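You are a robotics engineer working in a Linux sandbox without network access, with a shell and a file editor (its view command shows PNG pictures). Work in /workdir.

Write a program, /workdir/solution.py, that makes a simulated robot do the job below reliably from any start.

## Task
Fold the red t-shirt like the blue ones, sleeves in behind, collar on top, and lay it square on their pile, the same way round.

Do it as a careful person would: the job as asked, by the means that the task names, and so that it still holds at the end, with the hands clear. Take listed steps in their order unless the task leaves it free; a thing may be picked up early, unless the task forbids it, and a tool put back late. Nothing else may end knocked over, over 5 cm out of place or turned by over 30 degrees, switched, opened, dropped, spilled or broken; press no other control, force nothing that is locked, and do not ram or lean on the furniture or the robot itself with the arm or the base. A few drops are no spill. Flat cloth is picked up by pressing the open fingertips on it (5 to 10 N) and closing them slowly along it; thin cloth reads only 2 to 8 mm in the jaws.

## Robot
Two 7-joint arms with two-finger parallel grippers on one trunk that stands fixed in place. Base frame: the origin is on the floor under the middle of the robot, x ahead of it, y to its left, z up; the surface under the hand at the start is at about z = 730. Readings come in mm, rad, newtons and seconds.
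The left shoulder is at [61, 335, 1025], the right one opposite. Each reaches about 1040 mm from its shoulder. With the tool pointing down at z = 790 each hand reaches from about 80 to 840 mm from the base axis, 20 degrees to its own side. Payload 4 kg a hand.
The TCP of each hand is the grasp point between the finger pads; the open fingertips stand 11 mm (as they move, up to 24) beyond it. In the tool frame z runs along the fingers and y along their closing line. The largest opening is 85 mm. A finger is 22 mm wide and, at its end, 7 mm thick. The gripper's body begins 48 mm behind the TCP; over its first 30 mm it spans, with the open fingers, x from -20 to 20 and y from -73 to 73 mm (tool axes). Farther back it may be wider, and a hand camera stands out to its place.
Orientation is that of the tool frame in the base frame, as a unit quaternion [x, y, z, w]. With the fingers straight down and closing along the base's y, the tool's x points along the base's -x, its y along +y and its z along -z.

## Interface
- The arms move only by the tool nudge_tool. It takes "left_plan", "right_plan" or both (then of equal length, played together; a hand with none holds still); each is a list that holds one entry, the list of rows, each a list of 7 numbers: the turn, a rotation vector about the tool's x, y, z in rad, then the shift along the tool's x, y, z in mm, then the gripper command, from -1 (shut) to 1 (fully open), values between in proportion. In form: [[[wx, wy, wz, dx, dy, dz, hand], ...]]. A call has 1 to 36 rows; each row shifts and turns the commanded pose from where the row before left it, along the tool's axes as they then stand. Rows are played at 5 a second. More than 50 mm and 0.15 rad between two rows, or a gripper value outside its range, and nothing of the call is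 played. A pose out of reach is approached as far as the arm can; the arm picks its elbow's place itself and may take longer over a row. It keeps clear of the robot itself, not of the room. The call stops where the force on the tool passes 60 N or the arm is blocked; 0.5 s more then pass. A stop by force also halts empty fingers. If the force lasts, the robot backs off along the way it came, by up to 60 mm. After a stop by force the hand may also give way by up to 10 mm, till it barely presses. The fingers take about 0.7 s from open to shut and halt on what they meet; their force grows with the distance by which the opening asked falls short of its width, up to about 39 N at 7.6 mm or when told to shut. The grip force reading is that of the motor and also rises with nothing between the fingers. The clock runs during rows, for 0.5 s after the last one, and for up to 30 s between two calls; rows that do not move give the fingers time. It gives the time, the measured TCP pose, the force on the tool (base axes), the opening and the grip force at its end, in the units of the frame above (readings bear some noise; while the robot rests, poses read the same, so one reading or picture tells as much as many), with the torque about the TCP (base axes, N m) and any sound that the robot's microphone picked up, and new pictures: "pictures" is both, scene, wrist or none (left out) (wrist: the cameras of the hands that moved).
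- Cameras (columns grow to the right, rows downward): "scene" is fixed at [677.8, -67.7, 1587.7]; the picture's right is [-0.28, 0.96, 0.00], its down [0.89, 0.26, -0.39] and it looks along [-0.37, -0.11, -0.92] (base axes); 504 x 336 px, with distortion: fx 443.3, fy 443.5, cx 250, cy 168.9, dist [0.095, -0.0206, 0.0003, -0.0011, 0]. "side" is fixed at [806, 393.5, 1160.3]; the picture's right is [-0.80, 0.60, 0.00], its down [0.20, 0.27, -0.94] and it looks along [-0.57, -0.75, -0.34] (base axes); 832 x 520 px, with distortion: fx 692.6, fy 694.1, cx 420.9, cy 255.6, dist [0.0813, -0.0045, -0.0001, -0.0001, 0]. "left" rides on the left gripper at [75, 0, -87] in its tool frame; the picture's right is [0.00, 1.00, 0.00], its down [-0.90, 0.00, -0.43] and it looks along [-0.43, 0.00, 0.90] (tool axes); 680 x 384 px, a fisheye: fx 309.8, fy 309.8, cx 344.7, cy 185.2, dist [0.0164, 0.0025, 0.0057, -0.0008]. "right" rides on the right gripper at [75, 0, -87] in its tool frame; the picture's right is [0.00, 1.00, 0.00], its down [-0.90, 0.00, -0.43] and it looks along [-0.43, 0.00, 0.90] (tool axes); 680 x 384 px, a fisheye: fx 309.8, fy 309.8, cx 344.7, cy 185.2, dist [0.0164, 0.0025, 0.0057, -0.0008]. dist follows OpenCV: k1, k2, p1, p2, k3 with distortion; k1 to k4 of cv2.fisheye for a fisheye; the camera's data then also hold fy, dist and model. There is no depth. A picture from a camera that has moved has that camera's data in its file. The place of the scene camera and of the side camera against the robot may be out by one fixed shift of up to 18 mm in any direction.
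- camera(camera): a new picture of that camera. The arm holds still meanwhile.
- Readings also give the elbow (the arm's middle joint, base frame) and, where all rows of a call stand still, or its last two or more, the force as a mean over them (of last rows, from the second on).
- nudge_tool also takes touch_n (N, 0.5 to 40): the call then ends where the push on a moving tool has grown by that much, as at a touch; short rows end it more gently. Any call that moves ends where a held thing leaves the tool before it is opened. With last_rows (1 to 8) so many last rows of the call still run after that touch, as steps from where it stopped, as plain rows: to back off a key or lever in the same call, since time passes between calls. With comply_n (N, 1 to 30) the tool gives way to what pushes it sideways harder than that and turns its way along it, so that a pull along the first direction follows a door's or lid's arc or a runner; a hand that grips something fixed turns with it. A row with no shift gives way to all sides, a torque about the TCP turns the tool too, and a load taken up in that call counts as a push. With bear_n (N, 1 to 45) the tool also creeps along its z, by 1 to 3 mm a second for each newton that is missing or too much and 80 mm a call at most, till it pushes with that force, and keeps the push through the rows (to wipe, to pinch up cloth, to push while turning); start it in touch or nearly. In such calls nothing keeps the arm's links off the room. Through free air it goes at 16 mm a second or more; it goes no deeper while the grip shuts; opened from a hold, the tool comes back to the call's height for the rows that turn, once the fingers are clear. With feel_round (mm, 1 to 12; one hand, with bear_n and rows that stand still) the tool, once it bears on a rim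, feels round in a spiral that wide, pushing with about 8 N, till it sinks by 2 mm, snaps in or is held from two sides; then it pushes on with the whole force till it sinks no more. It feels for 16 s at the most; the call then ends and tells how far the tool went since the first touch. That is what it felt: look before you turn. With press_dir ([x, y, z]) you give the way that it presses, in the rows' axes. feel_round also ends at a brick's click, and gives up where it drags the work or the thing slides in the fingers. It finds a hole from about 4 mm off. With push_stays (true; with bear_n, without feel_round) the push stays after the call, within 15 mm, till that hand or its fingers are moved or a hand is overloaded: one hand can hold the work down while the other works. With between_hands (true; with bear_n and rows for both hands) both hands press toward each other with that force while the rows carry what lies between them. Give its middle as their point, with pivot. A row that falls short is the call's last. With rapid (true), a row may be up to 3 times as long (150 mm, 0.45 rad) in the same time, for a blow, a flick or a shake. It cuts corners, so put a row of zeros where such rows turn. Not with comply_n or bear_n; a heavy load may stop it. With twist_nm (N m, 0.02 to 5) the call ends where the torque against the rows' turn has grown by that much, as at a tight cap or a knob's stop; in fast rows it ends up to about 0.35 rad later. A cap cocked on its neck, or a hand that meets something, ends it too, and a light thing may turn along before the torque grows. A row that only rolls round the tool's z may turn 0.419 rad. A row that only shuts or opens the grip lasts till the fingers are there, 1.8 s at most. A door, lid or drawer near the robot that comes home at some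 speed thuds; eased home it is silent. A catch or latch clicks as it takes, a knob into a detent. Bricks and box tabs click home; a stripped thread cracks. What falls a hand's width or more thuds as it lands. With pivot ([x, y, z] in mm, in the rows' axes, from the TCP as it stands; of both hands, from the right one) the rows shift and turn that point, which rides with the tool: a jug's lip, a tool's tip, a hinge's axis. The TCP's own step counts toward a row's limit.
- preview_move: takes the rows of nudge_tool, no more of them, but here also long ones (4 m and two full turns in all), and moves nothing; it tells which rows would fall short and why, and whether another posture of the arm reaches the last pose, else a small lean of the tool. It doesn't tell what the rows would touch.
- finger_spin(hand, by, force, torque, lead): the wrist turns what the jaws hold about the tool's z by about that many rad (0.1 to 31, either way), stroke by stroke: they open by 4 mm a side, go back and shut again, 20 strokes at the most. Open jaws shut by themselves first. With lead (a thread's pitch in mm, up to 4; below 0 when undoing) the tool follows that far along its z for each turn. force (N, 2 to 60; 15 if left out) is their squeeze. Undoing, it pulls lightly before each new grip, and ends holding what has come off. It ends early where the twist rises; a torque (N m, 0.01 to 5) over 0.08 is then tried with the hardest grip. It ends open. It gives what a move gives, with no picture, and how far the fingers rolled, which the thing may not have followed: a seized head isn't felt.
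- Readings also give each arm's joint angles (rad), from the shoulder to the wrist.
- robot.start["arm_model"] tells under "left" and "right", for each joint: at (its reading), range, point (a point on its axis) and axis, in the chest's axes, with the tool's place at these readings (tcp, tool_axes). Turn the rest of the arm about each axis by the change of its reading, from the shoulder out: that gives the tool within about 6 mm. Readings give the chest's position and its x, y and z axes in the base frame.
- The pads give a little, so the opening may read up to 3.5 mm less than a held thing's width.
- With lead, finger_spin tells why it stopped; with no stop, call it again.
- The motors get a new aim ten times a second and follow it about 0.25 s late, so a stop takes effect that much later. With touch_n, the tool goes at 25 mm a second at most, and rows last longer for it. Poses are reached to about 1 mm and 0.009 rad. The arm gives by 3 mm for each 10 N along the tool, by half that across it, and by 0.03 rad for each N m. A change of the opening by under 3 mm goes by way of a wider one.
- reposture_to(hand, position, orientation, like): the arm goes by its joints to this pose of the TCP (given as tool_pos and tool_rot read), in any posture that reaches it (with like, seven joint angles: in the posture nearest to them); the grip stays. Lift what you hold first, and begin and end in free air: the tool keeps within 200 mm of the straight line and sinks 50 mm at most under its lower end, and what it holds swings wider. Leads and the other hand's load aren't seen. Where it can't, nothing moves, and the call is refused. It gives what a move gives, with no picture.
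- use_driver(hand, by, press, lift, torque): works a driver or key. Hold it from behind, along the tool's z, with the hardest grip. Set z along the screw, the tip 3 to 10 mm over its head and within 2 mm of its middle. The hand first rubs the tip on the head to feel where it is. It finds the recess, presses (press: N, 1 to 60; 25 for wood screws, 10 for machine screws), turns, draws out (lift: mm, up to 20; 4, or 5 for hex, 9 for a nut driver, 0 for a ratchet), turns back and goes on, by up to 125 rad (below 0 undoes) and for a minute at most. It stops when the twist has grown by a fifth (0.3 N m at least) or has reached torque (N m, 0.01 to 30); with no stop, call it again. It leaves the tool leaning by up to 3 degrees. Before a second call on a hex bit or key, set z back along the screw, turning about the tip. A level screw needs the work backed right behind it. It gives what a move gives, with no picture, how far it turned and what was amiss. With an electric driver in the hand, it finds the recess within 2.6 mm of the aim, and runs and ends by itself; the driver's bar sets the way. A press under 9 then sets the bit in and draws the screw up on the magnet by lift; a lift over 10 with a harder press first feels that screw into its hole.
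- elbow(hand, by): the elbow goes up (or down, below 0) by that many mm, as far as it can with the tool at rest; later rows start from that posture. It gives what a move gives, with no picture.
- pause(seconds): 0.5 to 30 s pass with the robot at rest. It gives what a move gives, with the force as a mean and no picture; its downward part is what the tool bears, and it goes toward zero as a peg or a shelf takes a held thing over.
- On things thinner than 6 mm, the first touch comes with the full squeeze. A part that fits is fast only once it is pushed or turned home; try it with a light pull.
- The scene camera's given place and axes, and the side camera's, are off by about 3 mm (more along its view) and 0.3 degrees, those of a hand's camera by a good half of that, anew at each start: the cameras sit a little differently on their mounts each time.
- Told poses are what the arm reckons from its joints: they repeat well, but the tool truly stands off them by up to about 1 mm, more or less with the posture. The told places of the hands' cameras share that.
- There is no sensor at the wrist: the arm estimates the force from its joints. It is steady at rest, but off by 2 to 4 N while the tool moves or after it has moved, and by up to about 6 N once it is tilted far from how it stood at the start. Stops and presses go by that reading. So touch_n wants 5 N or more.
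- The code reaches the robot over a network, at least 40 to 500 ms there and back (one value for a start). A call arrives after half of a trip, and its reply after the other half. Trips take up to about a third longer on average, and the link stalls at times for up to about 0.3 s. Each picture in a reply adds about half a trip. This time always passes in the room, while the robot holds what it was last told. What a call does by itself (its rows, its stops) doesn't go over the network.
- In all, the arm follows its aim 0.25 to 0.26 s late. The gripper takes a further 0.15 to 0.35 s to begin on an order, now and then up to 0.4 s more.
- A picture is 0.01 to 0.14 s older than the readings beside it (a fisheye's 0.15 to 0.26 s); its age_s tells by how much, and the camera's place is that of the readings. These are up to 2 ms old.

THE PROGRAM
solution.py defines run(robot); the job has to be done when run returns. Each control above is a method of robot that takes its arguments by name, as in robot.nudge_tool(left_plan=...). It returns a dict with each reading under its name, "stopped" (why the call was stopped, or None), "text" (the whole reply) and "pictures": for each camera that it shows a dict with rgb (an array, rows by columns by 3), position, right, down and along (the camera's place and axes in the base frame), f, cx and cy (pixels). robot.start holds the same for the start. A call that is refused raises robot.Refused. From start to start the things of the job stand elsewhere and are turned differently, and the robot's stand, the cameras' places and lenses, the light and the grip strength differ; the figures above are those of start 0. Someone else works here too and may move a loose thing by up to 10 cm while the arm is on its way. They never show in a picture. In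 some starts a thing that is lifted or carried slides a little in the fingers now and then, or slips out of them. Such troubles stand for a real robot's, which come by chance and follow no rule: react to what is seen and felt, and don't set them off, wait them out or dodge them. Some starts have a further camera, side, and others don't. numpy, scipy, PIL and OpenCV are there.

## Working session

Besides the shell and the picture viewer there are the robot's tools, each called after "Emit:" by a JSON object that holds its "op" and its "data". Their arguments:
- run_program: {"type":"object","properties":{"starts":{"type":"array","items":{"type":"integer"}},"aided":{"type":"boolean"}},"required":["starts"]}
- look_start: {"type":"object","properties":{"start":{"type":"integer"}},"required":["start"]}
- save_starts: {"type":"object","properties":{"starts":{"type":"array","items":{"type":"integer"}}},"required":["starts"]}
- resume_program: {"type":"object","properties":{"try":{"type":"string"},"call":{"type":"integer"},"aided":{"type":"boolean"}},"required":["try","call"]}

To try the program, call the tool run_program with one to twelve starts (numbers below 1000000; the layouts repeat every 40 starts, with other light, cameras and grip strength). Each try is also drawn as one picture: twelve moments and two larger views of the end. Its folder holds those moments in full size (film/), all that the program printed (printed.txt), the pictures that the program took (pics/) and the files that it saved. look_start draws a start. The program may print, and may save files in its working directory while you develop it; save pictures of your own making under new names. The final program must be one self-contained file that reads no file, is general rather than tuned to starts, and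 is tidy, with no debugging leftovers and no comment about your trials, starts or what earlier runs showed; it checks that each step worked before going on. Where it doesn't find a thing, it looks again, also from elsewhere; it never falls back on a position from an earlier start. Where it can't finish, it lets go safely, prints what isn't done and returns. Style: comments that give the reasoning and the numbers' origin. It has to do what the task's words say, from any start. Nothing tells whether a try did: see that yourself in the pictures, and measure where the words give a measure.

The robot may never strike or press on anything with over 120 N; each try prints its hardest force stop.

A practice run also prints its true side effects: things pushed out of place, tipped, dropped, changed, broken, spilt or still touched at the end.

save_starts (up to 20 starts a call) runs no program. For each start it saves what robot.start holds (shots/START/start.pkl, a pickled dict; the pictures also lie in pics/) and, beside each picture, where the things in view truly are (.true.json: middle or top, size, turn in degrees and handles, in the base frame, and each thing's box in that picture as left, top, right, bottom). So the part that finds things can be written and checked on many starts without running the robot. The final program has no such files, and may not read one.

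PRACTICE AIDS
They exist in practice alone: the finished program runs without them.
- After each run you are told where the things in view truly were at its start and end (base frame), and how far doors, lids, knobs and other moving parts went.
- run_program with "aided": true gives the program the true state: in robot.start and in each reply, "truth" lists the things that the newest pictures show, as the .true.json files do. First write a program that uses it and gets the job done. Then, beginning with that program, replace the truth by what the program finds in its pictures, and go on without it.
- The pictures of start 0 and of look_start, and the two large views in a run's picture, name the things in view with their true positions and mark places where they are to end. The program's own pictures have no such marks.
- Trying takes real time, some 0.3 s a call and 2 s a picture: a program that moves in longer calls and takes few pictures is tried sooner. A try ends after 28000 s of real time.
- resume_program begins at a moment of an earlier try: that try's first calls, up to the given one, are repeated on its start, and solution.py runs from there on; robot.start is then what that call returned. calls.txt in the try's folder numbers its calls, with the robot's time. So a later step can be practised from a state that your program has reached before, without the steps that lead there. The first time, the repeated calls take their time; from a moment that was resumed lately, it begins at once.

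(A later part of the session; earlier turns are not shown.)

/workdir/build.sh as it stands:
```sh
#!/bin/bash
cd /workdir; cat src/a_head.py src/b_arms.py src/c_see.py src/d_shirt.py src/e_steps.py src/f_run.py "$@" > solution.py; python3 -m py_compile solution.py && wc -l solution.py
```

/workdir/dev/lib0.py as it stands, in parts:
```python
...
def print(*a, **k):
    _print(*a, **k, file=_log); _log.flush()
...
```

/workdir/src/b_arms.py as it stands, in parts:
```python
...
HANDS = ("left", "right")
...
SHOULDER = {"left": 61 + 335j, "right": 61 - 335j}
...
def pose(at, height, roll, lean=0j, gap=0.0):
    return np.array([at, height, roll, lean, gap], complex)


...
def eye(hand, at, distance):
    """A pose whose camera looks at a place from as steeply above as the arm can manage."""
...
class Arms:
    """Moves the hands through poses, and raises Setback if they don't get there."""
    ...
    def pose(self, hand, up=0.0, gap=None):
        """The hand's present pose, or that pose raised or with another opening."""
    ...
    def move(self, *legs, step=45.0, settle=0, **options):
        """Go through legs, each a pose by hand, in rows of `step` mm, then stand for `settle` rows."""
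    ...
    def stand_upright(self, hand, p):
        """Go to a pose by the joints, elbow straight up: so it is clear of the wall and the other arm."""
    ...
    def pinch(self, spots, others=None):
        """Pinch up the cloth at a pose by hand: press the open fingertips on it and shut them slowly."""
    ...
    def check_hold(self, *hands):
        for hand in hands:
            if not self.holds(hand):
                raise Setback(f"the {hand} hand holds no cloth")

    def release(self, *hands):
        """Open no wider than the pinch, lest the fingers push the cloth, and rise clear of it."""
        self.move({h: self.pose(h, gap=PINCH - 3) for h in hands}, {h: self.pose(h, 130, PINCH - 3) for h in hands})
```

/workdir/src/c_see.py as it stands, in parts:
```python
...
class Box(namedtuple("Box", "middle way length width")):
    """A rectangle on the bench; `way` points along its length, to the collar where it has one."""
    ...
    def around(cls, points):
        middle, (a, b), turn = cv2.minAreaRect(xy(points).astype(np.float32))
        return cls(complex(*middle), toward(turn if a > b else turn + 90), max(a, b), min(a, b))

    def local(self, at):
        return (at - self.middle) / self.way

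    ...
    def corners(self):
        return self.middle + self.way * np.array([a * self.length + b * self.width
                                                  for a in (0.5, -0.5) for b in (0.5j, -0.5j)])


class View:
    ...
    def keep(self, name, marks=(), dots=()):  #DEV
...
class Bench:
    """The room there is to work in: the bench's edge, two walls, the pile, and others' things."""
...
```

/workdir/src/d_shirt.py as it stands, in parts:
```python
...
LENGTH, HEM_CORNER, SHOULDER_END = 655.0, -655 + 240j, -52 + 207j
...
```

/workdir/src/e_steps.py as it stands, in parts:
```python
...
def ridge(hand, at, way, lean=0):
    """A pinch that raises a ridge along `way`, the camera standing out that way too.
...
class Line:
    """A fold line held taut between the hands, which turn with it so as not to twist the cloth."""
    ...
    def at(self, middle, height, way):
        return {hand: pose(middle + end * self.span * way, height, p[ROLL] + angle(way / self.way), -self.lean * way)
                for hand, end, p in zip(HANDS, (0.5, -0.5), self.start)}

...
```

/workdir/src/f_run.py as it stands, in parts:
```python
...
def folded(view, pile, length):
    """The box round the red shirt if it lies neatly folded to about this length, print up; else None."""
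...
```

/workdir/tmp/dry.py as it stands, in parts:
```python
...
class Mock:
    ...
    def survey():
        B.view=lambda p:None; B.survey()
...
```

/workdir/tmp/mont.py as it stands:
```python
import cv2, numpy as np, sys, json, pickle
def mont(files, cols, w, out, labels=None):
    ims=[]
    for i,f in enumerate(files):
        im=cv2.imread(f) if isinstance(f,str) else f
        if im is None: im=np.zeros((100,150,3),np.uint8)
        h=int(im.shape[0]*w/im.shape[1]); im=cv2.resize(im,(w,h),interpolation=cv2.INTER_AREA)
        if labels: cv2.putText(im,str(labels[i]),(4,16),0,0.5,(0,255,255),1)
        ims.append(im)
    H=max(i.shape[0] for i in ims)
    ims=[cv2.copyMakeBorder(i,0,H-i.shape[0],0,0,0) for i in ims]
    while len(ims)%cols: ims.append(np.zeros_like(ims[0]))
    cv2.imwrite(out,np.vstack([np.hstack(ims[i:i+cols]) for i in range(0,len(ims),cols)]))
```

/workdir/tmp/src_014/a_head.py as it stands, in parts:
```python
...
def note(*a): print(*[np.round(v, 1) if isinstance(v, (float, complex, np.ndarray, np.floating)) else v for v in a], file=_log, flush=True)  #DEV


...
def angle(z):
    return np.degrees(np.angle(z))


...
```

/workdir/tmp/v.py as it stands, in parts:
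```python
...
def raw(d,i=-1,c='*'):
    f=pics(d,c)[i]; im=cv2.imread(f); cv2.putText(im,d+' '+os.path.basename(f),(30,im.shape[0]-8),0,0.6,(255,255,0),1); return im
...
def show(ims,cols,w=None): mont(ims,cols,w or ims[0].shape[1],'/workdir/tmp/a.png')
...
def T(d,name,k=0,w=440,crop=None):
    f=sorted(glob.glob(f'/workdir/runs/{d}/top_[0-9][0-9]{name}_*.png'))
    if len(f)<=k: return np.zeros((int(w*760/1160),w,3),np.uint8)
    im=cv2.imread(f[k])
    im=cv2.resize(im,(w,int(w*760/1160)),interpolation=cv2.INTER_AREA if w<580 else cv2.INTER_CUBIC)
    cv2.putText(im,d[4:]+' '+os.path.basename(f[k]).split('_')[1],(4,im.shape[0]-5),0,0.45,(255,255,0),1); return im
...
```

```bash
cd /workdir && cut -c1-220 runs/015_start91/log.txt | grep -v TIGHT | head -120; ls runs/015_start91 runs/015_start91/film; ls runs/015_start91/pics | tail -12
```

```text
  #1 repos t=8.0 real=8 L(365,335,463) r-0 l19 o85.3 F2 sw10 R(530,-119,270) r180 l0 o85.3 F0 sw89
  #2 repos t=15.7 real=17 L(365,335,462) r-0 l19 o85.3 F1 sw10 R(365,-335,463) r0 l19 o85.3 F2 sw11
  #3 nudge t=17.1 real=25 L(315,335,462) r-0 l19 o85.3 F2 sw14 R(314,-334,462) r-0 l19 o85.3 F2 sw12
     truth [[460, 1, 732], [505, 70, 732], [598, 78, 731], [398, 66, 731], [579, 223, 732]] 0.1 842.0
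  #4 nudge t=20.4 real=33 L(680,336,461) r0 l22 o85.3 F1 sw6 R(681,-334,460) r0 l22 o85.3 F2 sw5
     truth [[460, 1, 732], [505, 70, 732], [598, 78, 731], [398, 66, 731], [579, 223, 732]] 0.1 842.0
  #5 nudge t=23.8 real=43 L(380,238,392) r-17 l19 o85.3 F2 sw22 R(323,-280,393) r12 l19 o85.3 F2 sw33
     truth [[460, 1, 732], [505, 70, 732], [598, 78, 731], [398, 66, 731], [579, 223, 732]] 0.1 842.0
  #6 nudge t=26.5 real=50 L(709,231,392) r-9 l19 o85.3 F3 sw14 R(634,-276,393) r6 l19 o85.3 F1 sw11
     truth [[460, 1, 732], [505, 70, 732], [598, 78, 731], [398, 66, 731], [579, 223, 732]] 0.1 842.0
pile measured (489.7-274.8j) 5.3 364.1 276.7 top 32.3 sights 8
bench near 244.0 back 946.0 right -484.0 left 508.9
  #7 nudge t=29.9 real=57 L(380,235,393) r-17 l19 o85.3 F1 sw23 R(325,-281,392) r11 l19 o85.3 F2 sw31
     truth [[460, 1, 732], [505, 70, 732], [598, 78, 731], [398, 66, 731], [579, 223, 732]] 0.1 842.0
  #8 nudge t=32.7 real=63 L(709,230,391) r-9 l19 o85.3 F3 sw14 R(634,-278,393) r6 l19 o85.3 F2 sw12
     truth [[460, 1, 732], [505, 70, 732], [598, 78, 731], [398, 66, 731], [579, 223, 732]] 0.1 842.0
pile (483-273.3j) 5.7
SEE box (517+16.7j) 0.0 268.0 100.0 fills 61.1 print (-517-16.7j) 0.0
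SEE box (527.3+105.7j) -129.1 267.6 211.8 fills 69.1 print (-73.8-50j) 3.6
   corner flat 0.0 off 0.0 turn -0.0
MATCH score 52.8 way 155.9 side -1 corner 0 shoulder (-71.2+200.2j) front 0.0 {'hem': 0, 'side': 0, 'armpit': 100, 'cuff': 100, 'sleeve': 100, 'shoulder': 52, 'neck': 0}
STEP open_out
  #9 nudge t=37.2 real=84 L(503,699,372) r39 l2 o85.3 F1 sw8 R(458,12,15) r89 l0 o35.3 F2 sw76
  #10 nudge t=41.5 real=186 L(503,699,372) r39 l2 o85.3 F2 sw8 R(461,13,5) r89 l1 o6.3 F10 sw75
  #11 nudge t=47.4 real=302 L(503,699,372) r39 l2 o85.3 F3 sw9 R(569,362,808) r54 l97 o4.4 F3 sw20
  #12 nudge t=51.9 real=374 L(530,235,343) r-12 l19 o85.3 F2 sw15 R(563,-242,340) r10 l30 o4.4 F2 sw28
     truth [[553, -241, 1058], [603, -14, 742], [608, 312, 734], [519, 80, 753], [551, 203, 733]] 0.3 1084.0
  #13 nudge t=54.6 real=406 L(661,295,15) r-4 l0 o34.9 F2 sw30 R(563,-242,340) r10 l30 o4.4 F3 sw28
  #14 nudge t=58.2 real=455 L(664,292,6) r-4 l0 o6.7 F8 sw29 R(563,-242,340) r10 l30 o4.4 F2 sw28
  #15 nudge t=62.9 real=547 L(330,437,605) r21 l26 o5.7 F1 sw4 R(330,-199,611) r27 l26 o4.4 F2 sw77
  #16 nudge t=68.9 real=641 L(811,381,27) r4 l28 o5.7 F2 sw9 R(740,-200,169) r11 l2 o4.4 F1 sw45
  #17 nudge t=70.7 real=668 L(811,382,155) r3 l28 o31.5 F2 sw12 R(740,-200,169) r11 l2 o4.4 F1 sw45
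  #18 nudge t=73.7 real=711 L(549,132,404) r-22 l19 o84.8 F2 sw19 R(740,-200,169) r11 l2 o4.4 F1 sw45
     truth [[726, -200, 893], [483, 25, 731], [774, 420, 769], [419, 56, 731], [589, 383, 732]] 0.5 918.0
diagonal: span 638.2 score 93.0 way 126.8 side 1 corner off 99.7 shoulder (-71.2+200.2j)
  #19 nudge t=77.0 real=757 L(459,200,15) r-19 l0 o35.3 F1 sw27 R(740,-200,169) r11 l2 o4.4 F1 sw44
  #20 nudge t=80.4 real=806 L(460,199,5) r-19 l0 o7.1 F8 sw28 R(740,-200,169) r11 l2 o4.4 F1 sw45
  #21 nudge t=85.4 real=873 L(846,442,646) r8 l62 o3.1 F6 sw3 R(845,-100,651) r17 l66 o4.4 F3 sw43
  #22 nudge t=86.8 real=888 L(846,445,646) r8 l62 o3.1 F5 sw4 R(845,-103,651) r17 l66 o4.4 F3 sw44
  #23 nudge t=88.2 real=900 L(845,447,646) r8 l62 o3.1 F5 sw4 R(845,-104,651) r17 l66 o4.4 F3 sw45
  #24 nudge t=89.6 real=912 L(846,450,646) r8 l62 o3.1 F6 sw5 R(845,-108,652) r17 l66 o4.8 F3 sw49
  #25 nudge t=91.0 real=924 L(846,452,647) r8 l62 o3.1 F5 sw5 R(845,-109,651) r17 l66 o4.8 F3 sw50
  #26 nudge t=92.4 real=937 L(845,454,646) r8 l62 o3.1 F5 sw5 R(845,-112,651) r17 l66 o4.8 F3 sw50
  #27 nudge t=93.8 real=949 L(846,456,645) r8 l62 o3.1 F5 sw5 R(845,-114,651) r16 l66 o4.8 F2 sw50
  #28 nudge t=95.2 real=962 L(846,459,647) r7 l62 o3.6 F5 sw4 R(844,-117,651) r16 l66 o5.2 F4 sw52
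  #29 nudge t=97.1 real=979 L(845,461,646) r8 l62 o3.6 F7 sw5 R(845,-118,651) r17 l66 o3.6 F4 sw50
  #30 nudge t=98.5 real=991 L(846,464,647) r8 l62 o3.6 F9 sw5 R(844,-121,651) r17 l66 o3.6 F5 sw53
  #31 nudge t=104.8 real=1062 L(365,353,31) r4 l0 o3.1 F2 sw9 R(367,-144,48) r31 l0 o3.1 F2 sw97
  #32 nudge t=106.7 real=1085 L(365,354,160) r4 l0 o32.3 F3 sw6 R(367,-143,178) r31 l0 o32.3 F1 sw86
  #33 nudge t=109.0 real=1091 L(380,238,394) r-17 l19 o85.3 F1 sw25 R(320,-280,393) r12 l19 o85.3 F2 sw101
     truth [[341, -143, 764], [737, -115, 732], [865, 383, 733], [432, 353, 732], [509, 491, 732]] 0.7 789.0
  #34 repos t=111.4 real=1093 L(380,238,393) r-17 l19 o85.3 F1 sw25 R(318,-281,392) r12 l19 o85.3 F2 sw5
  #35 nudge t=114.1 real=1099 L(709,231,392) r-9 l19 o85.3 F1 sw16 R(628,-276,393) r6 l19 o85.3 F1 sw5
     truth [[341, -143, 764], [737, -115, 732], [865, 383, 733], [432, 353, 732], [509, 491, 732]] 0.7 789.0
pile (482.4-273.3j) 5.5
SEE box (533.4-33.3j) 4.3 398.2 217.6 fills 81.7 print (-529.4+73.3j) 0.0
SEE box (614.7+183.4j) 90.2 671.2 532.0 fills 66.2 print (102.4+91.9j) 80.8
   corner flat 100.0 off 24.9 turn 5.2
MATCH score 110.5 way 87.6 side -1 corner 100 shoulder (-71.2+200.2j) front 80.8 {'hem': 100, 'side': 98, 'armpit': 100, 'cuff': 100, 'sleeve': 100, 'shoulder': 100, 'neck': 100}
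STEP fold_lengthwise
J pinch (657.2+468.3j) (635.6-90.3j) u -614.4 off pile 29.2
  #36 nudge t=119.3 real=1109 L(659,469,15) r87 l0 o34.9 F3 sw27 R(637,-89,15) r87 l0 o35.7 F0 sw39
  #37 nudge t=123.0 real=1153 L(661,469,4) r87 l0 o6.1 F8 sw26 R(639,-89,4) r87 l1 o6.1 F8 sw38
strip at (310-320j) 45.0 cost 34.3
  #38 nudge t=128.1 real=1278 L(794,331,522) r45 l40 o3.1 F3 sw4 R(408,-58,526) r45 l13 o3.1 F1 sw13
  #39 nudge t=129.5 real=1329 L(795,333,522) r45 l40 o3.1 F2 sw4 R(406,-60,526) r45 l14 o3.1 F2 sw12
  #40 nudge t=130.9 real=1370 L(797,334,523) r45 l40 o3.1 F2 sw3 R(404,-61,526) r45 l14 o3.1 F3 sw11
  #41 nudge t=132.3 real=1405 L(799,336,522) r45 l40 o3.1 F2 sw3 R(403,-63,526) r44 l14 o3.1 F1 sw12
  #42 nudge t=133.7 real=1440 L(800,338,522) r45 l40 o3.1 F2 sw4 R(401,-65,526) r45 l14 o3.1 F2 sw12
  #43 nudge t=135.1 real=1475 L(803,339,522) r45 l40 o3.1 F3 sw5 R(398,-67,526) r45 l14 o3.1 F2 sw11
  #44 nudge t=136.5 real=1509 L(804,341,522) r45 l42 o3.1 F3 sw5 R(397,-69,526) r45 l14 o3.1 F3 sw11
  #45 nudge t=137.9 real=1542 L(806,342,522) r45 l42 o3.1 F2 sw5 R(395,-71,526) r45 l13 o3.1 F2 sw10
  #46 nudge t=139.3 real=1564 L(808,345,522) r45 l42 o3.1 F3 sw4 R(394,-72,527) r45 l13 o3.1 F3 sw11
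  #47 nudge t=140.7 real=1589 L(810,347,522) r45 l42 o2.7 F3 sw5 R(392,-75,526) r45 l14 o3.1 F2 sw10
  #48 nudge t=142.1 real=1617 L(811,349,522) r45 l42 o2.7 F3 sw3 R(389,-76,526) r45 l14 o3.1 F3 sw10
  #49 nudge t=143.5 real=1646 L(813,350,523) r45 l42 o2.7 F3 sw3 R(388,-77,527) r45 l14 o3.1 F2 sw10
  #50 nudge t=144.9 real=1675 L(815,352,522) r45 l42 o2.7 F4 sw4 R(387,-80,526) r45 l13 o3.1 F4 sw9
  #51 nudge t=146.3 real=1707 L(817,354,522) r45 l42 o2.7 F5 sw3 R(385,-80,526) r45 l14 o3.1 F4 sw9
  #52 nudge t=152.7 real=1814 L(867,303,10) r45 l16 o2.7 F4 sw6 R(432,-132,48) r44 l0 o3.1 F4 sw47
  #53 nudge t=155.1 real=1860 L(866,304,139) r45 l20 o31.9 F2 sw7 R(432,-133,178) r45 l0 o32.3 F2 sw41
  #54 nudge t=158.8 real=1867 L(380,238,392) r-17 l19 o85.3 F2 sw18 R(318,-280,392) r12 l19 o84.8 F3 sw28
     truth [[267, -14, 732], [373, -96, 741], [668, 360, 737], [709, 259, 731], [782, 402, 732]] 0.6 785.0
  #55 nudge t=161.5 real=1872 L(709,232,394) r-9 l19 o85.3 F1 sw10 R(627,-278,392) r6 l19 o84.8 F2 sw9
     truth [[267, -14, 732], [373, -96, 741], [668, 360, 737], [709, 259, 731], [782, 402, 732]] 0.6 785.0
pile (482.4-273.3j) 5.5
SEE box (456.4-39.3j) 0.0 440.0 212.0 fills 62.9 print (-456.4+39.3j) 0.0
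SEE box (557.3+171.8j) 46.0 687.3 296.3 fills 92.9 print (105.4-10.4j) 100.0
STEP fold_across
  #56 nudge t=165.6 real=1883 L(451,237,14) r-44 l21 o35.7 F3 sw93 R(628,70,14) r-44 l21 o34.9 F2 sw23
  #57 nudge t=169.6 real=1950 L(456,235,8) r-44 l21 o3.1 F8 sw94 R(633,68,9) r-44 l21 o6.1 F9 sw23
cross: short 0.0 span 232.6
  #58 nudge t=175.4 real=2022 L(702,-135,436) r-85 l46 o2.3 F3 sw60 R(722,-367,438) r-85 l36 o2.7 F1 sw34
  #59 nudge t=176.9 real=2035 L(702,-133,436) r-85 l46 o2.3 F4 sw62 R(722,-368,438) r-85 l36 o2.7 F2 sw34
  #60 nudge t=178.4 real=2048 L(701,-129,436) r-85 l46 o2.3 F3 sw64 R(722,-372,438) r-85 l36 o2.7 F1 sw34
  #61 nudge t=179.8 real=2060 L(702,-127,436) r-85 l46 o2.3 F3 sw64 R(723,-374,439) r-85 l36 o2.7 F2 sw34
  #62 nudge t=181.2 real=2072 L(701,-125,436) r-85 l46 o2.3 F4 sw64 R(723,-377,438) r-85 l36 o2.7 F2 sw33
  #63 nudge t=182.6 real=2083 L(702,-122,436) r-85 l46 o2.3 F5 sw64 R(724,-378,438) r-85 l36 o2.7 F2 sw34
  #64 nudge t=184.0 real=2094 L(701,-120,435) r-85 l46 o2.3 F5 sw66 R(723,-382,438) r-85 l36 o2.7 F1 sw36
  #65 nudge t=185.4 real=2104 L(700,-117,436) r-85 l46 o2.3 F5 sw67 R(725,-384,438) r-85 l36 o2.7 F2 sw33
  #66 nudge t=186.8 real=2115 L(701,-115,436) r-85 l46 o2.3 F5 sw68 R(724,-386,439) r-85 l36 o2.7 F2 sw34
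  #67 nudge t=188.2 real=2124 L(700,-113,436) r-85 l46 o2.3 F6 sw69 R(724,-388,438) r-85 l36 o2.7 F4 sw35
  #68 nudge t=193.4 real=2177 L(287,-151,52) r-85 l30 o2.3 F4 sw81 R(313,-429,49) r-86 l30 o2.3 F5 sw122
  #69 nudge t=196.0 real=2202 L(286,-149,180) r-85 l30 o32.3 F2 sw72 R(313,-430,178) r-86 l30 o31.5 F2 sw27
  #70 nudge t=198.4 real=2207 L(338,70,301) r-47 l20 o69.5 F2 sw10 R(315,-348,296) r-32 l17 o70.3 F1 sw81
     > the right upper arm leant on something, up to 70 N
     > hardest press of base, trunk or arm so far: 69 N
     > stops so far: 1
     > stopped in row 10 (right hand): the arm was blocked (upper arm on something outside); the commanded pose is now the measured one
     truth [[577, -123, 766], [580, -416, 733], [608, -388, 778], [563, -119, 772], [653, -303, 777]] 0.4 815.0
SETBACK a move was stopped: stopped in row 10 (right hand): the arm was blocked (upper arm on something outside); the commanded pose is now the measured one
  #71 nudge t=200.5 real=2209 L(338,68,300) r-47 l20 o85.3 F1 sw8 R(316,-348,296) r-32 l17 o85.3 F1 sw81
     > the right upper arm leant on something, up to 36 N
     > hardest press of base, trunk or arm so far: 69 N
     > stops so far: 1
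  #72 nudge t=201.8 real=2212 L(341,75,305) r-45 l20 o85.3 F1 sw11 R(317,-344,305) r-27 l16 o85.3 F3 sw78
     > the right upper arm leant on something, up to 90 N
     > hardest press of base, trunk or arm so far: 86 N
     > stops so far: 2
     > stopped in row 2 (right hand): the arm was blocked (upper arm on something outside); the commanded pose is now the measured one
     truth [[577, -123, 766], [580, -416, 733], [608, -388, 778], [563, -119, 772], [653, -303, 777]] 0.4 815.0
runs/015_start91:
calls.txt
film
film.png
log.txt
pics
printed.txt
solution.py
top_01wide_1120_800.png
top_02see_946_668.png
top_03tail_946_668.png
top_04diag_946_668.png
top_05see_946_668.png
top_06strip_946_668.png

runs/015_start91/film:
00_0s.png
01_16s.png
02_37s.png
03_55s.png
04_77s.png
05_91s.png
06_111s.png
07_128s.png
08_153s.png
09_175s.png
10_208s.png
11_224s.png
107_left.json
107_left.png
107_right.json
107_right.png
109_left.json
109_left.png
109_right.json
109_right.png
112_left.json
112_left.png
112_right.json
112_right.png
```

```bash
cd /workdir && python3 -c "
exec(open('tmp/v.py').read())
ims=[cv2.imread('runs/015_start91/film/09_175s.png'),cv2.imread('runs/015_start91/film/10_208s.png')]
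print([i.shape for i in ims])
ims+= [raw('015_start91',k) for k in (-2,-1)]
import glob
print(sorted(glob.glob('runs/015_start91/pics/*.png'))[-40:])
show(ims,2,640)
"
```

```text
[(400, 640, 3), (400, 640, 3)]
['runs/015_start91/pics/005_right.png', 'runs/015_start91/pics/006_left.png', 'runs/015_start91/pics/006_right.png', 'runs/015_start91/pics/007_left.png', 'runs/015_start91/pics/007_right.png', 'runs/015_start91/pics/009_left.png', 'runs/015_start91/pics/009_right.png', 'runs/015_start91/pics/010_left.png', 'runs/015_start91/pics/010_right.png', 'runs/015_start91/pics/012_left.png', 'runs/015_start91/pics/012_right.png', 'runs/015_start91/pics/018_left.png', 'runs/015_start91/pics/018_right.png', 'runs/015_start91/pics/027_left.png', 'runs/015_start91/pics/047_left.png', 'runs/015_start91/pics/047_right.png', 'runs/015_start91/pics/050_left.png', 'runs/015_start91/pics/050_right.png', 'runs/015_start91/pics/074_left.png', 'runs/015_start91/pics/074_right.png', 'runs/015_start91/pics/075_left.png', 'runs/015_start91/pics/075_right.png', 'runs/015_start91/pics/094_left.png', 'runs/015_start91/pics/094_right.png', 'runs/015_start91/pics/096_left.png', 'runs/015_start91/pics/096_right.png', 'runs/015_start91/pics/098_left.png', 'runs/015_start91/pics/098_right.png', 'runs/015_start91/pics/100_left.png', 'runs/015_start91/pics/100_right.png', 'runs/015_start91/pics/103_left.png', 'runs/015_start91/pics/103_right.png', 'runs/015_start91/pics/105_left.png', 'runs/015_start91/pics/105_right.png', 'runs/015_start91/pics/107_left.png', 'runs/015_start91/pics/107_right.png', 'runs/015_start91/pics/109_left.png', 'runs/015_start91/pics/109_right.png', 'runs/015_start91/pics/112_left.png', 'runs/015_start91/pics/112_right.png']
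```

View /workdir/tmp/a.png

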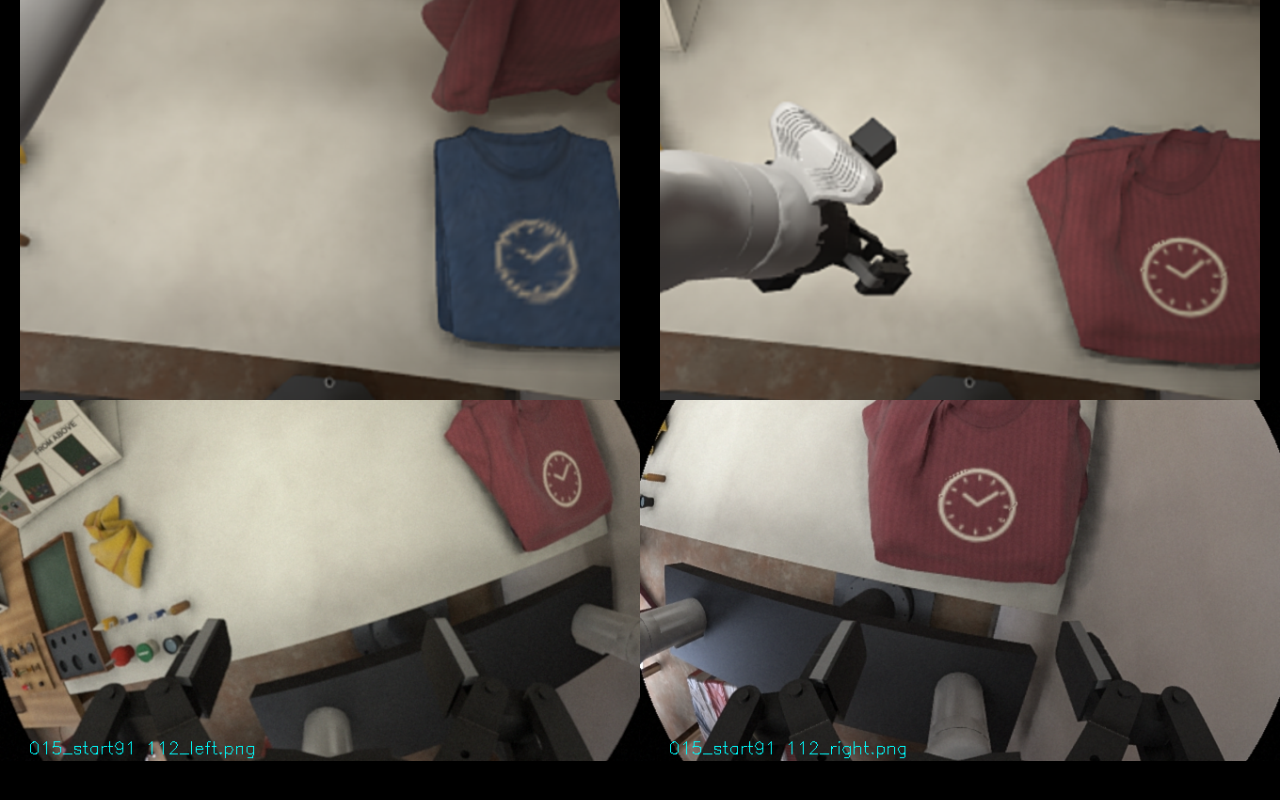

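```bash
cd /workdir && cat > dev/expA.py <<'EOF'


def snap(arms, tag, cams=("side",)):
    for c in cams:
        try:
            r = arms.robot.camera(camera=c)
        except arms.robot.Refused:
            r = arms.robot.camera(camera="scene")
        snap.n = getattr(snap, "n", 0) + 1
        cv2.imwrite(f"snap_{snap.n:02d}_{tag}.png", list(r["pictures"].values())[0]["rgb"][..., ::-1])
        for t in r.get("truth") or []:
            if "red t" in t["name"]: note("   snap", tag, np.array(t["own_corners"] + [t["neck"]], int).tolist(), t["top_z"])


def fold_across(arms, bench, view, strip):
    length = 355
    own = strip.local(view.places[view.red])
    fold = own.real.max() - length - 8
    across = own.imag[np.abs(own.real - fold) < 15]
    arms.pinch({hand: ridge(hand, strip.middle + strip.way * complex(fold, edge), -1j * strip.way)
                for hand, edge in zip(HANDS, (across.max() - 24, across.min() + 24))})
    line = Line(arms, stretch=5)
    w, m = strip.way, line.middle
    arms.move(line.at(m + w * 10, 40, line.way), line.at(m + w * 190, 220, line.way), step=30)
    snap(arms, "up")
    arms.move(line.at(m + w * 80, 220, line.way), step=30)
    snap(arms, "roll1")
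    arms.move(line.at(m - w * 40, 215, line.way), step=30)
    snap(arms, "roll2")
    arms.move(line.at(m - w * 175, 35, line.way), {**line.at(m - w * 190, 15, line.way), "step": 14}, step=28)
    arms.check_hold(*HANDS)
    arms.release(*HANDS)
    snap(arms, "folded")


def lay_on_pile(arms, bench, view, packet):
    pile = bench.pile
    own = packet.local(view.places[view.red])
    depth = 100
    grip = own.real.max() - depth
    across = own.imag[np.abs(own.real - grip) < 15]
    global PINCH
    PINCH = 46.0
    arms.pinch({hand: ridge(hand, packet.middle + packet.way * complex(grip, edge), packet.way)
                for hand, edge in zip(HANDS, (across.max() - 34, across.min() + 34))})
    line = Line(arms, stretch=5)
    w, m = packet.way, line.middle
    hang = packet.length - depth
    arms.move(line.at(m, 60, line.way))
    snap(arms, "lift")
    arms.move(line.at(m - w * 150, hang + 70, line.way))
    snap(arms, "hang", ("side", "scene"))
    near = pile.middle - pile.way * packet.length / 2
    way = 1j * pile.way
    arms.move(line.at(near + pile.way * 10, hang + 70, way), settle=2)
    snap(arms, "over")
    arms.move(line.at(near + pile.way * 20, hang + 25, way), line.at(near + pile.way * (hang - 10), bench.pile_top + 40, way), step=28)
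    snap(arms, "down")
    arms.move({**line.at(near + pile.way * hang, bench.pile_top + 17, way), "step": 14})
    arms.check_hold(*HANDS)
    arms.release(*HANDS)
    snap(arms, "laid", ("side", "scene"))


def run(robot):
    arms = Arms(robot)
    bench = Bench(arms)
    view, top = bench.survey()
    strip = folded(view, bench.pile, LENGTH)
    fold_across(arms, bench, view, strip)
    view, top = bench.survey()
    folded(view, bench.pile, 360)
    view.keep("packet")
    box = Box.around(view.places[view.red])
    way = max((box.way * 1j ** k for k in range(4)), key=lambda w: (w / strip.way).real)
    own = (view.places[view.red] - box.middle) / way
    packet = Box(box.middle, way, np.ptp(own.real), np.ptp(own.imag))
    note("packet", packet.middle, angle(way), packet.length, packet.width)
    lay_on_pile(arms, bench, view, packet)
    for hand in HANDS:
        arms.stand_upright(hand, eye(hand, 400 + 1j * (SHOULDER[hand].imag + 60), 520))
    view, top = bench.survey()
    folded(top, bench.pile, 360)
    top.keep("end", [*bench.pile.corners()])
EOF
./build.sh dev/expA.py; sed -n 50,58p runs/015_start91/calls.txt | cut -c1-150
```

```text
1172 solution.py
50 144.9 s nudge_tool
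51 146.3 s nudge_tool
52 152.7 s nudge_tool
53 155.1 s nudge_tool
54 158.8 s nudge_tool
55 161.5 s nudge_tool
56 165.6 s nudge_tool
57 169.6 s nudge_tool
58 175.4 s nudge_tool
```

Emit:
{"op": "resume_program", "data": {"try": "015_start91", "call": 55, "aided": true}}

```text
start 91: the program ran to its end; ended at 244 s after 40 calls; force stops 0; side effects: none; picture: runs/016_start91/film.png
truly, at the start (base frame, mm): red t-shirt middle [536.0, 109.0, 769.0], its own corners (two of the hem, then the upper outer ends) [[460.0, 1.0, 732.0], [505.0, 70.0, 732.0], [598.0, 78.0, 731.0], [398.0, 66.0, 731.0]], the middle of its top edge [579.0, 223.0, 732.0], 14% lying open; folded blue t-shirt middle [491.0, -278.0, 759.0], turned -84.0 degrees; folded blue t-shirt middle [506.0, -267.0, 739.0], turned -87.0 degrees; winding key middle [381.0, 520.0, 774.0], turned -90.0 degrees; blue cell middle [381.0, 580.0, 755.0], turned -90.0 degrees; eye loupe middle [316.0, 570.0, 748.0], turned -90.0 degrees
truly, at the end (base frame, mm): red t-shirt middle [423.0, -237.0, 776.0], its own corners (two of the hem, then the upper outer ends) [[338.0, -90.0, 731.0], [475.0, -94.0, 740.0], [455.0, -401.0, 770.0], [415.0, -183.0, 779.0]], the middle of its top edge [637.0, -265.0, 771.0], 35% lying open; folded blue t-shirt middle [491.0, -278.0, 759.0], turned -84.0 degrees; folded blue t-shirt middle [506.0, -267.0, 739.0], turned -87.0 degrees
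```

```bash
cd /workdir; cut -c1-200 runs/016_start91/log.txt | tail -62; python3 -c "
exec(open('tmp/v.py').read())
def snaps(d,crop=None):
    ims=[]
    for f in sorted(glob.glob(f'runs/{d}/snap_*.png')):
        im=cv2.imread(f); im=cv2.resize(im,(832,520)); cv2.putText(im,os.path.basename(f),(10,25),0,0.8,(255,255,0),2); ims.append(im)
    return ims
show(snaps('016_start91'),3,560)
"
```

```text
  #1 repos t=164.6 real=957 L(364,335,463) r0 l19 o85.3 F2 sw4 R(627,-278,392) r6 l19 o84.8 F1 sw8
  #2 repos t=167.0 real=958 L(364,335,462) r0 l19 o85.3 F2 sw4 R(364,-335,463) r0 l19 o84.8 F2 sw5
  #3 nudge t=168.4 real=963 L(314,335,462) r-0 l19 o85.3 F3 sw9 R(315,-335,462) r-0 l19 o84.8 F2 sw7
     truth [[267, -14, 732], [373, -96, 741], [668, 360, 737], [709, 259, 731], [782, 402, 732]] 0.6 785.0
  #4 nudge t=171.6 real=967 L(681,336,460) r0 l22 o85.3 F2 sw3 R(680,-336,458) r-0 l22 o84.8 F3 sw3
     truth [[267, -14, 732], [373, -96, 741], [668, 360, 737], [709, 259, 731], [782, 402, 732]] 0.6 785.0
  #5 nudge t=175.0 real=972 L(380,237,392) r-17 l19 o85.3 F2 sw20 R(324,-280,393) r12 l19 o84.8 F2 sw33
     truth [[267, -14, 732], [373, -96, 741], [668, 360, 737], [709, 259, 731], [782, 402, 732]] 0.6 785.0
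  #6 nudge t=177.8 real=976 L(709,233,392) r-9 l19 o85.3 F1 sw11 R(634,-274,392) r7 l19 o84.8 F1 sw11
     truth [[267, -14, 732], [373, -96, 741], [668, 360, 737], [709, 259, 731], [782, 402, 732]] 0.6 785.0
pile measured (489.6-274.7j) 5.2 364.5 277.2 top 32.1 sights 8
bench near 244.0 back 946.0 right -484.0 left 509.5
  #7 nudge t=181.1 real=981 L(381,236,392) r-17 l19 o85.3 F3 sw20 R(325,-281,393) r11 l19 o84.8 F2 sw32
     truth [[267, -14, 732], [373, -96, 741], [668, 360, 737], [709, 259, 731], [782, 402, 732]] 0.6 785.0
  #8 nudge t=183.8 real=985 L(709,231,392) r-9 l19 o85.3 F2 sw12 R(635,-276,393) r6 l19 o84.8 F3 sw11
     truth [[267, -14, 732], [373, -96, 741], [668, 360, 737], [709, 259, 731], [782, 402, 732]] 0.6 785.0
pile (483.1-273.7j) 5.2
SEE box (556.5+171.4j) 46.0 687.0 296.3 fills 93.1 print (106.4-10.7j) 100.0
  #9 nudge t=187.8 real=992 L(454,243,15) r-44 l0 o35.7 F1 sw37 R(629,75,14) r-44 l0 o34.9 F2 sw5
  #10 nudge t=191.6 real=1023 L(455,242,6) r-44 l0 o6.7 F9 sw38 R(631,75,6) r-44 l1 o4.4 F8 sw4
  #11 nudge t=194.6 real=1050 L(585,380,216) r-44 l0 o3.1 F3 sw37 R(765,209,212) r-44 l37 o1.7 F2 sw4
   snap up [[491, 231, 732], [590, 153, 734], [663, 352, 735], [678, 256, 731], [777, 392, 732]] 958.0
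  #12 nudge t=196.3 real=1064 L(508,301,220) r-44 l0 o3.1 F2 sw37 R(688,130,220) r-44 l22 o1.7 F2 sw5
   snap roll1 [[491, 231, 732], [590, 153, 734], [629, 293, 736], [640, 229, 732], [741, 351, 732]] 961.0
  #13 nudge t=197.9 real=1079 L(426,215,216) r-44 l0 o3.1 F2 sw33 R(605,45,215) r-44 l4 o1.7 F1 sw5
   snap roll2 [[471, 207, 731], [576, 140, 733], [564, 229, 736], [577, 169, 739], [666, 278, 732]] 957.0
  #14 nudge t=200.9 real=1107 L(320,106,16) r-44 l0 o3.1 F3 sw39 R(502,-64,16) r-44 l0 o1.7 F2 sw8
  #15 nudge t=202.9 real=1124 L(321,106,147) r-44 l0 o31.9 F2 sw40 R(502,-64,146) r-44 l0 o31.5 F1 sw10
   snap folded [[462, 197, 731], [567, 131, 732], [548, 214, 740], [567, 158, 739], [637, 256, 732]] 770.0
  #16 nudge t=205.9 real=1131 L(380,237,392) r-17 l19 o85.3 F3 sw15 R(318,-280,394) r12 l19 o85.3 F2 sw36
     truth [[462, 197, 731], [567, 131, 732], [548, 214, 740], [567, 158, 739], [637, 256, 732]] 0.3 770.0
  #17 nudge t=208.6 real=1135 L(709,231,392) r-9 l19 o85.3 F2 sw7 R(628,-277,391) r6 l19 o85.3 F2 sw29
     truth [[462, 197, 731], [567, 131, 732], [548, 214, 740], [567, 158, 739], [637, 256, 732]] 0.3 770.0
pile (481.8-273.8j) 5.0
SEE box (529+137.3j) 46.0 361.5 311.7 fills 87.5 print (-57.5-15.1j) 100.0
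packet (529+137.3j) 46.0 361.5 311.7
  #18 nudge t=212.8 real=1145 L(499,281,15) r46 l0 o46.0 F1 sw17 R(665,119,16) r46 l9 o46.0 F2 sw7
  #19 nudge t=216.8 real=1191 L(503,278,7) r46 l1 o5.7 F10 sw18 R(665,126,7) r46 l10 o6.3 F9 sw7
  #20 nudge t=217.8 real=1203 L(500,280,54) r46 l0 o5.2 F4 sw19 R(664,124,52) r46 l9 o5.7 F3 sw7
   snap lift [[462, 197, 731], [568, 133, 732], [565, 210, 746], [569, 162, 741], [633, 254, 768]] 802.0
  #21 nudge t=220.2 real=1226 L(398,173,333) r46 l0 o5.2 F5 sw4 R(562,17,330) r46 l2 o5.7 F3 sw7
   snap hang [[462, 197, 731], [568, 132, 732], [572, 12, 924], [427, 170, 916], [530, 146, 1040]] 1081.0
   snap hang [[462, 197, 731], [568, 132, 732], [573, 11, 924], [429, 169, 916], [530, 146, 1040]] 1081.0
  #22 nudge t=223.9 real=1263 L(302,-178,331) r4 l0 o5.2 F5 sw21 R(322,-404,333) r5 l0 o4.8 F5 sw20
   snap over [[338, -90, 731], [474, -93, 740], [349, -372, 933], [312, -197, 909], [381, -286, 1035]] 1082.0
  #23 nudge t=227.5 real=1299 L(541,-155,72) r4 l0 o5.2 F8 sw18 R(563,-382,73) r5 l0 o4.8 F6 sw61
   snap down [[338, -90, 731], [474, -95, 739], [451, -401, 770], [409, -182, 777], [622, -263, 780]] 824.0
  #24 nudge t=228.7 real=1313 L(552,-154,51) r4 l0 o5.2 F8 sw17 R(572,-380,51) r4 l0 o4.8 F7 sw61
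  #25 nudge t=231.8 real=1342 L(555,-149,179) r4 l4 o42.8 F2 sw15 R(573,-381,179) r4 l0 o42.8 F0 sw55
   snap laid [[338, -90, 731], [475, -94, 740], [455, -401, 770], [415, -183, 779], [637, -265, 771]] 816.0
   snap laid [[338, -90, 731], [475, -94, 740], [455, -401, 770], [415, -183, 779], [637, -265, 771]] 816.0
  #26 repos t=236.1 real=1348 L(365,389,392) r10 l19 o43.3 F2 sw8 R(573,-381,178) r4 l0 o42.8 F1 sw55
  #27 repos t=239.1 real=1351 L(365,389,392) r10 l19 o43.3 F1 sw9 R(365,-281,393) r10 l19 o42.8 F3 sw12
  #28 nudge t=240.9 real=1355 L(379,237,393) r-17 l19 o85.3 F1 sw32 R(318,-281,392) r12 l19 o85.3 F2 sw20
     truth [[338, -90, 731], [475, -94, 740], [455, -401, 770], [415, -183, 779], [637, -265, 771]] 0.4 816.0
  #29 nudge t=243.6 real=1359 L(709,233,394) r-9 l19 o85.3 F2 sw22 R(626,-276,393) r6 l19 o85.3 F2 sw4
     truth [[338, -90, 731], [475, -94, 740], [455, -401, 770], [415, -183, 779], [637, -265, 771]] 0.4 816.0
pile (481.8-273.8j) 5.0
SEE box (445.3-255.9j) -16.8 464.4 344.3 fills 71.7 print (-1.6-46.2j) 71.8
```

View /workdir/tmp/a.png

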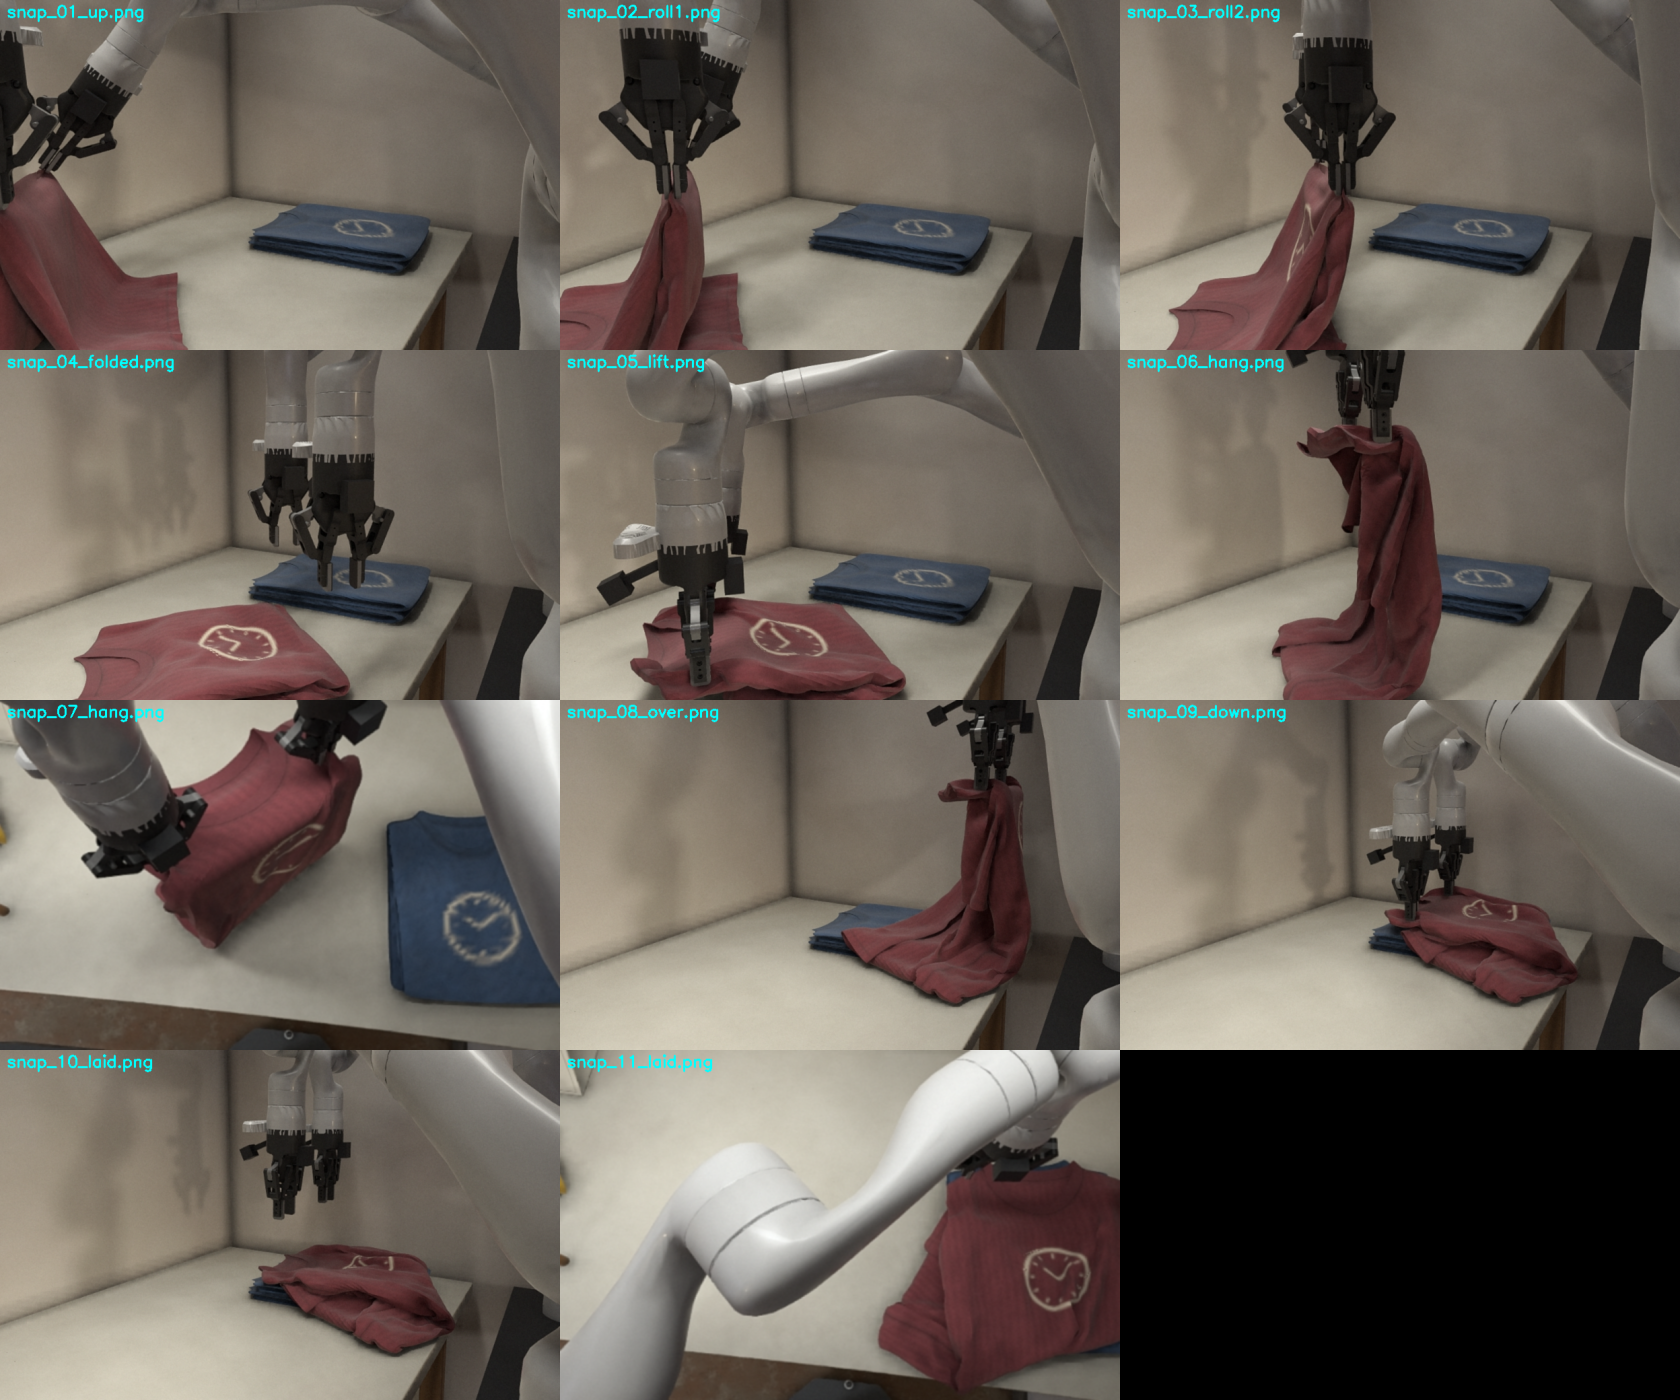

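```bash
cd /workdir && cat >> tmp/v.py <<'EOF'
def snaps(d,only=None):
    ims=[]
    for f in sorted(glob.glob(f'/workdir/runs/{d}/snap_*.png')):
        if only and not any(o in f for o in only): continue
        im=cv2.imread(f); im=cv2.resize(im,(832,520)); cv2.putText(im,os.path.basename(f),(10,25),0,0.8,(255,255,0),2); ims.append(im)
    return ims
EOF
python3 -c "
exec(open('tmp/v.py').read())
show([T('015_start91','strip',0,760),T('016_start91','packet',0,760)],2)
"
```

```text
(no output)
```

View /workdir/tmp/a.png

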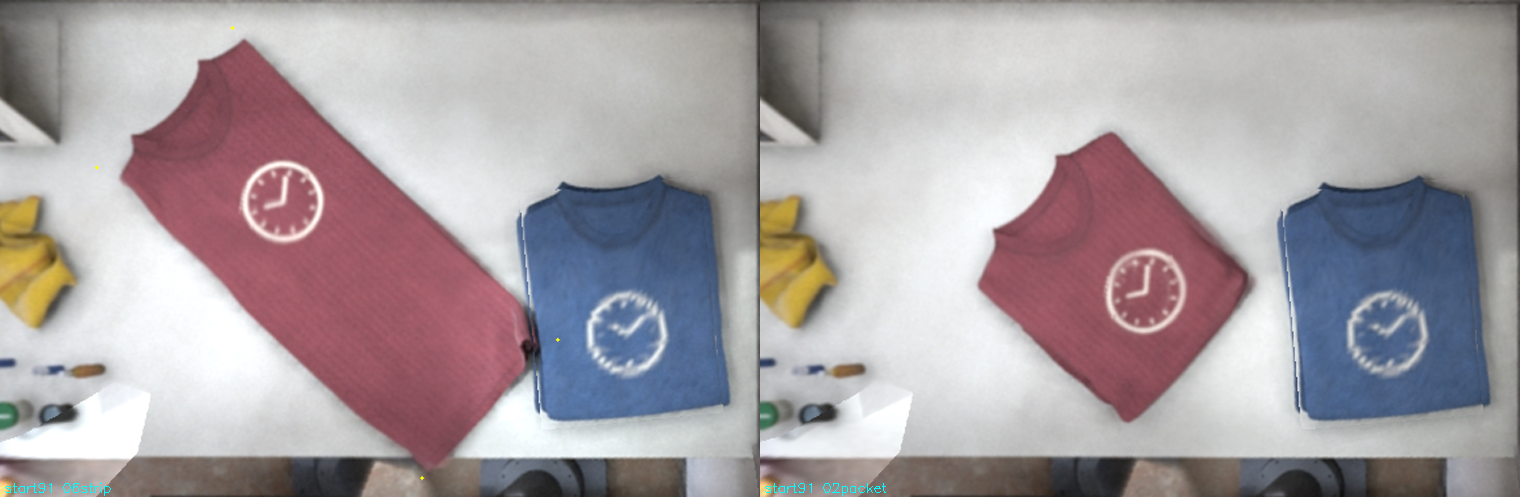

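```bash
cd /workdir && python3 - <<'EOF'
s=open('dev/expA.py').read()
s=s.replace('''            if "red t" in t["name"]: note("   snap", tag, np.array(t["own_corners"] + [t["neck"]], int).tolist(), t["top_z"])
''','''            if "red t" in t["name"]: note("   snap", tag, np.array(t["own_corners"] + [t["neck"]], int).tolist(), t["top_z"]); snap.t = t
''')
a=s.index("    arms.move(line.at(m + w * 10, 40"); b=s.index("    arms.check_hold(*HANDS)\n    arms.release(*HANDS)\n    snap(arms, \"folded\")")
s=s[:a]+'''    arms.move(line.at(m + w * 10, 40, line.way), line.at(m + w * 215, 262, line.way), step=30)
    snap(arms, "up")
    arms.move(line.at(m + w * 100, 250, line.way), step=30)
    snap(arms, "roll1")
    arms.move(line.at(m - w * 20, 215, line.way), line.at(m - w * 155, 35, line.way), {**line.at(m - w * 170, 15, line.way), "step": 14}, step=28)
'''+s[b:]
a=s.index("    depth = 100"); b=s.index("    snap(arms, \"hang\"")
s=s[:a]+'''    depth = 120
    grip = own.real.max() - depth
    across = own.imag[np.abs(own.real - grip) < 15]
    global PINCH
    for PINCH, inside, tilt in ((58.0, 42, 0), (50.0, 14, 12), (70.0, 10, 25)):
        spots = {hand: ridge(hand, packet.middle + packet.way * complex(grip, edge), packet.way) + pose(0, 0, 0, -tilt * s * 1j * packet.way)
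                 for hand, edge, s in zip(HANDS, (across.max() - inside, across.min() + inside), (1, -1))}
        arms.pinch(spots)
        line = Line(arms, stretch=0)
        w, m = packet.way, line.middle
        arms.move(line.at(m - w * 40, 130, line.way))
        snap(arms, "lift")
        if min(c[2] for c in snap.t["own_corners"][:2]) > 765:
            break
        arms.move(line.at(m, 15, line.way), step=28)
        arms.release(*HANDS)
    else:
        return
    hang = packet.length - depth
    arms.move(line.at(m - w * 150, hang + 70, line.way))
'''+s[b:]
open('dev/expB.py','w').write(s)
EOF
./build.sh dev/expB.py
```

```text
1177 solution.py
```

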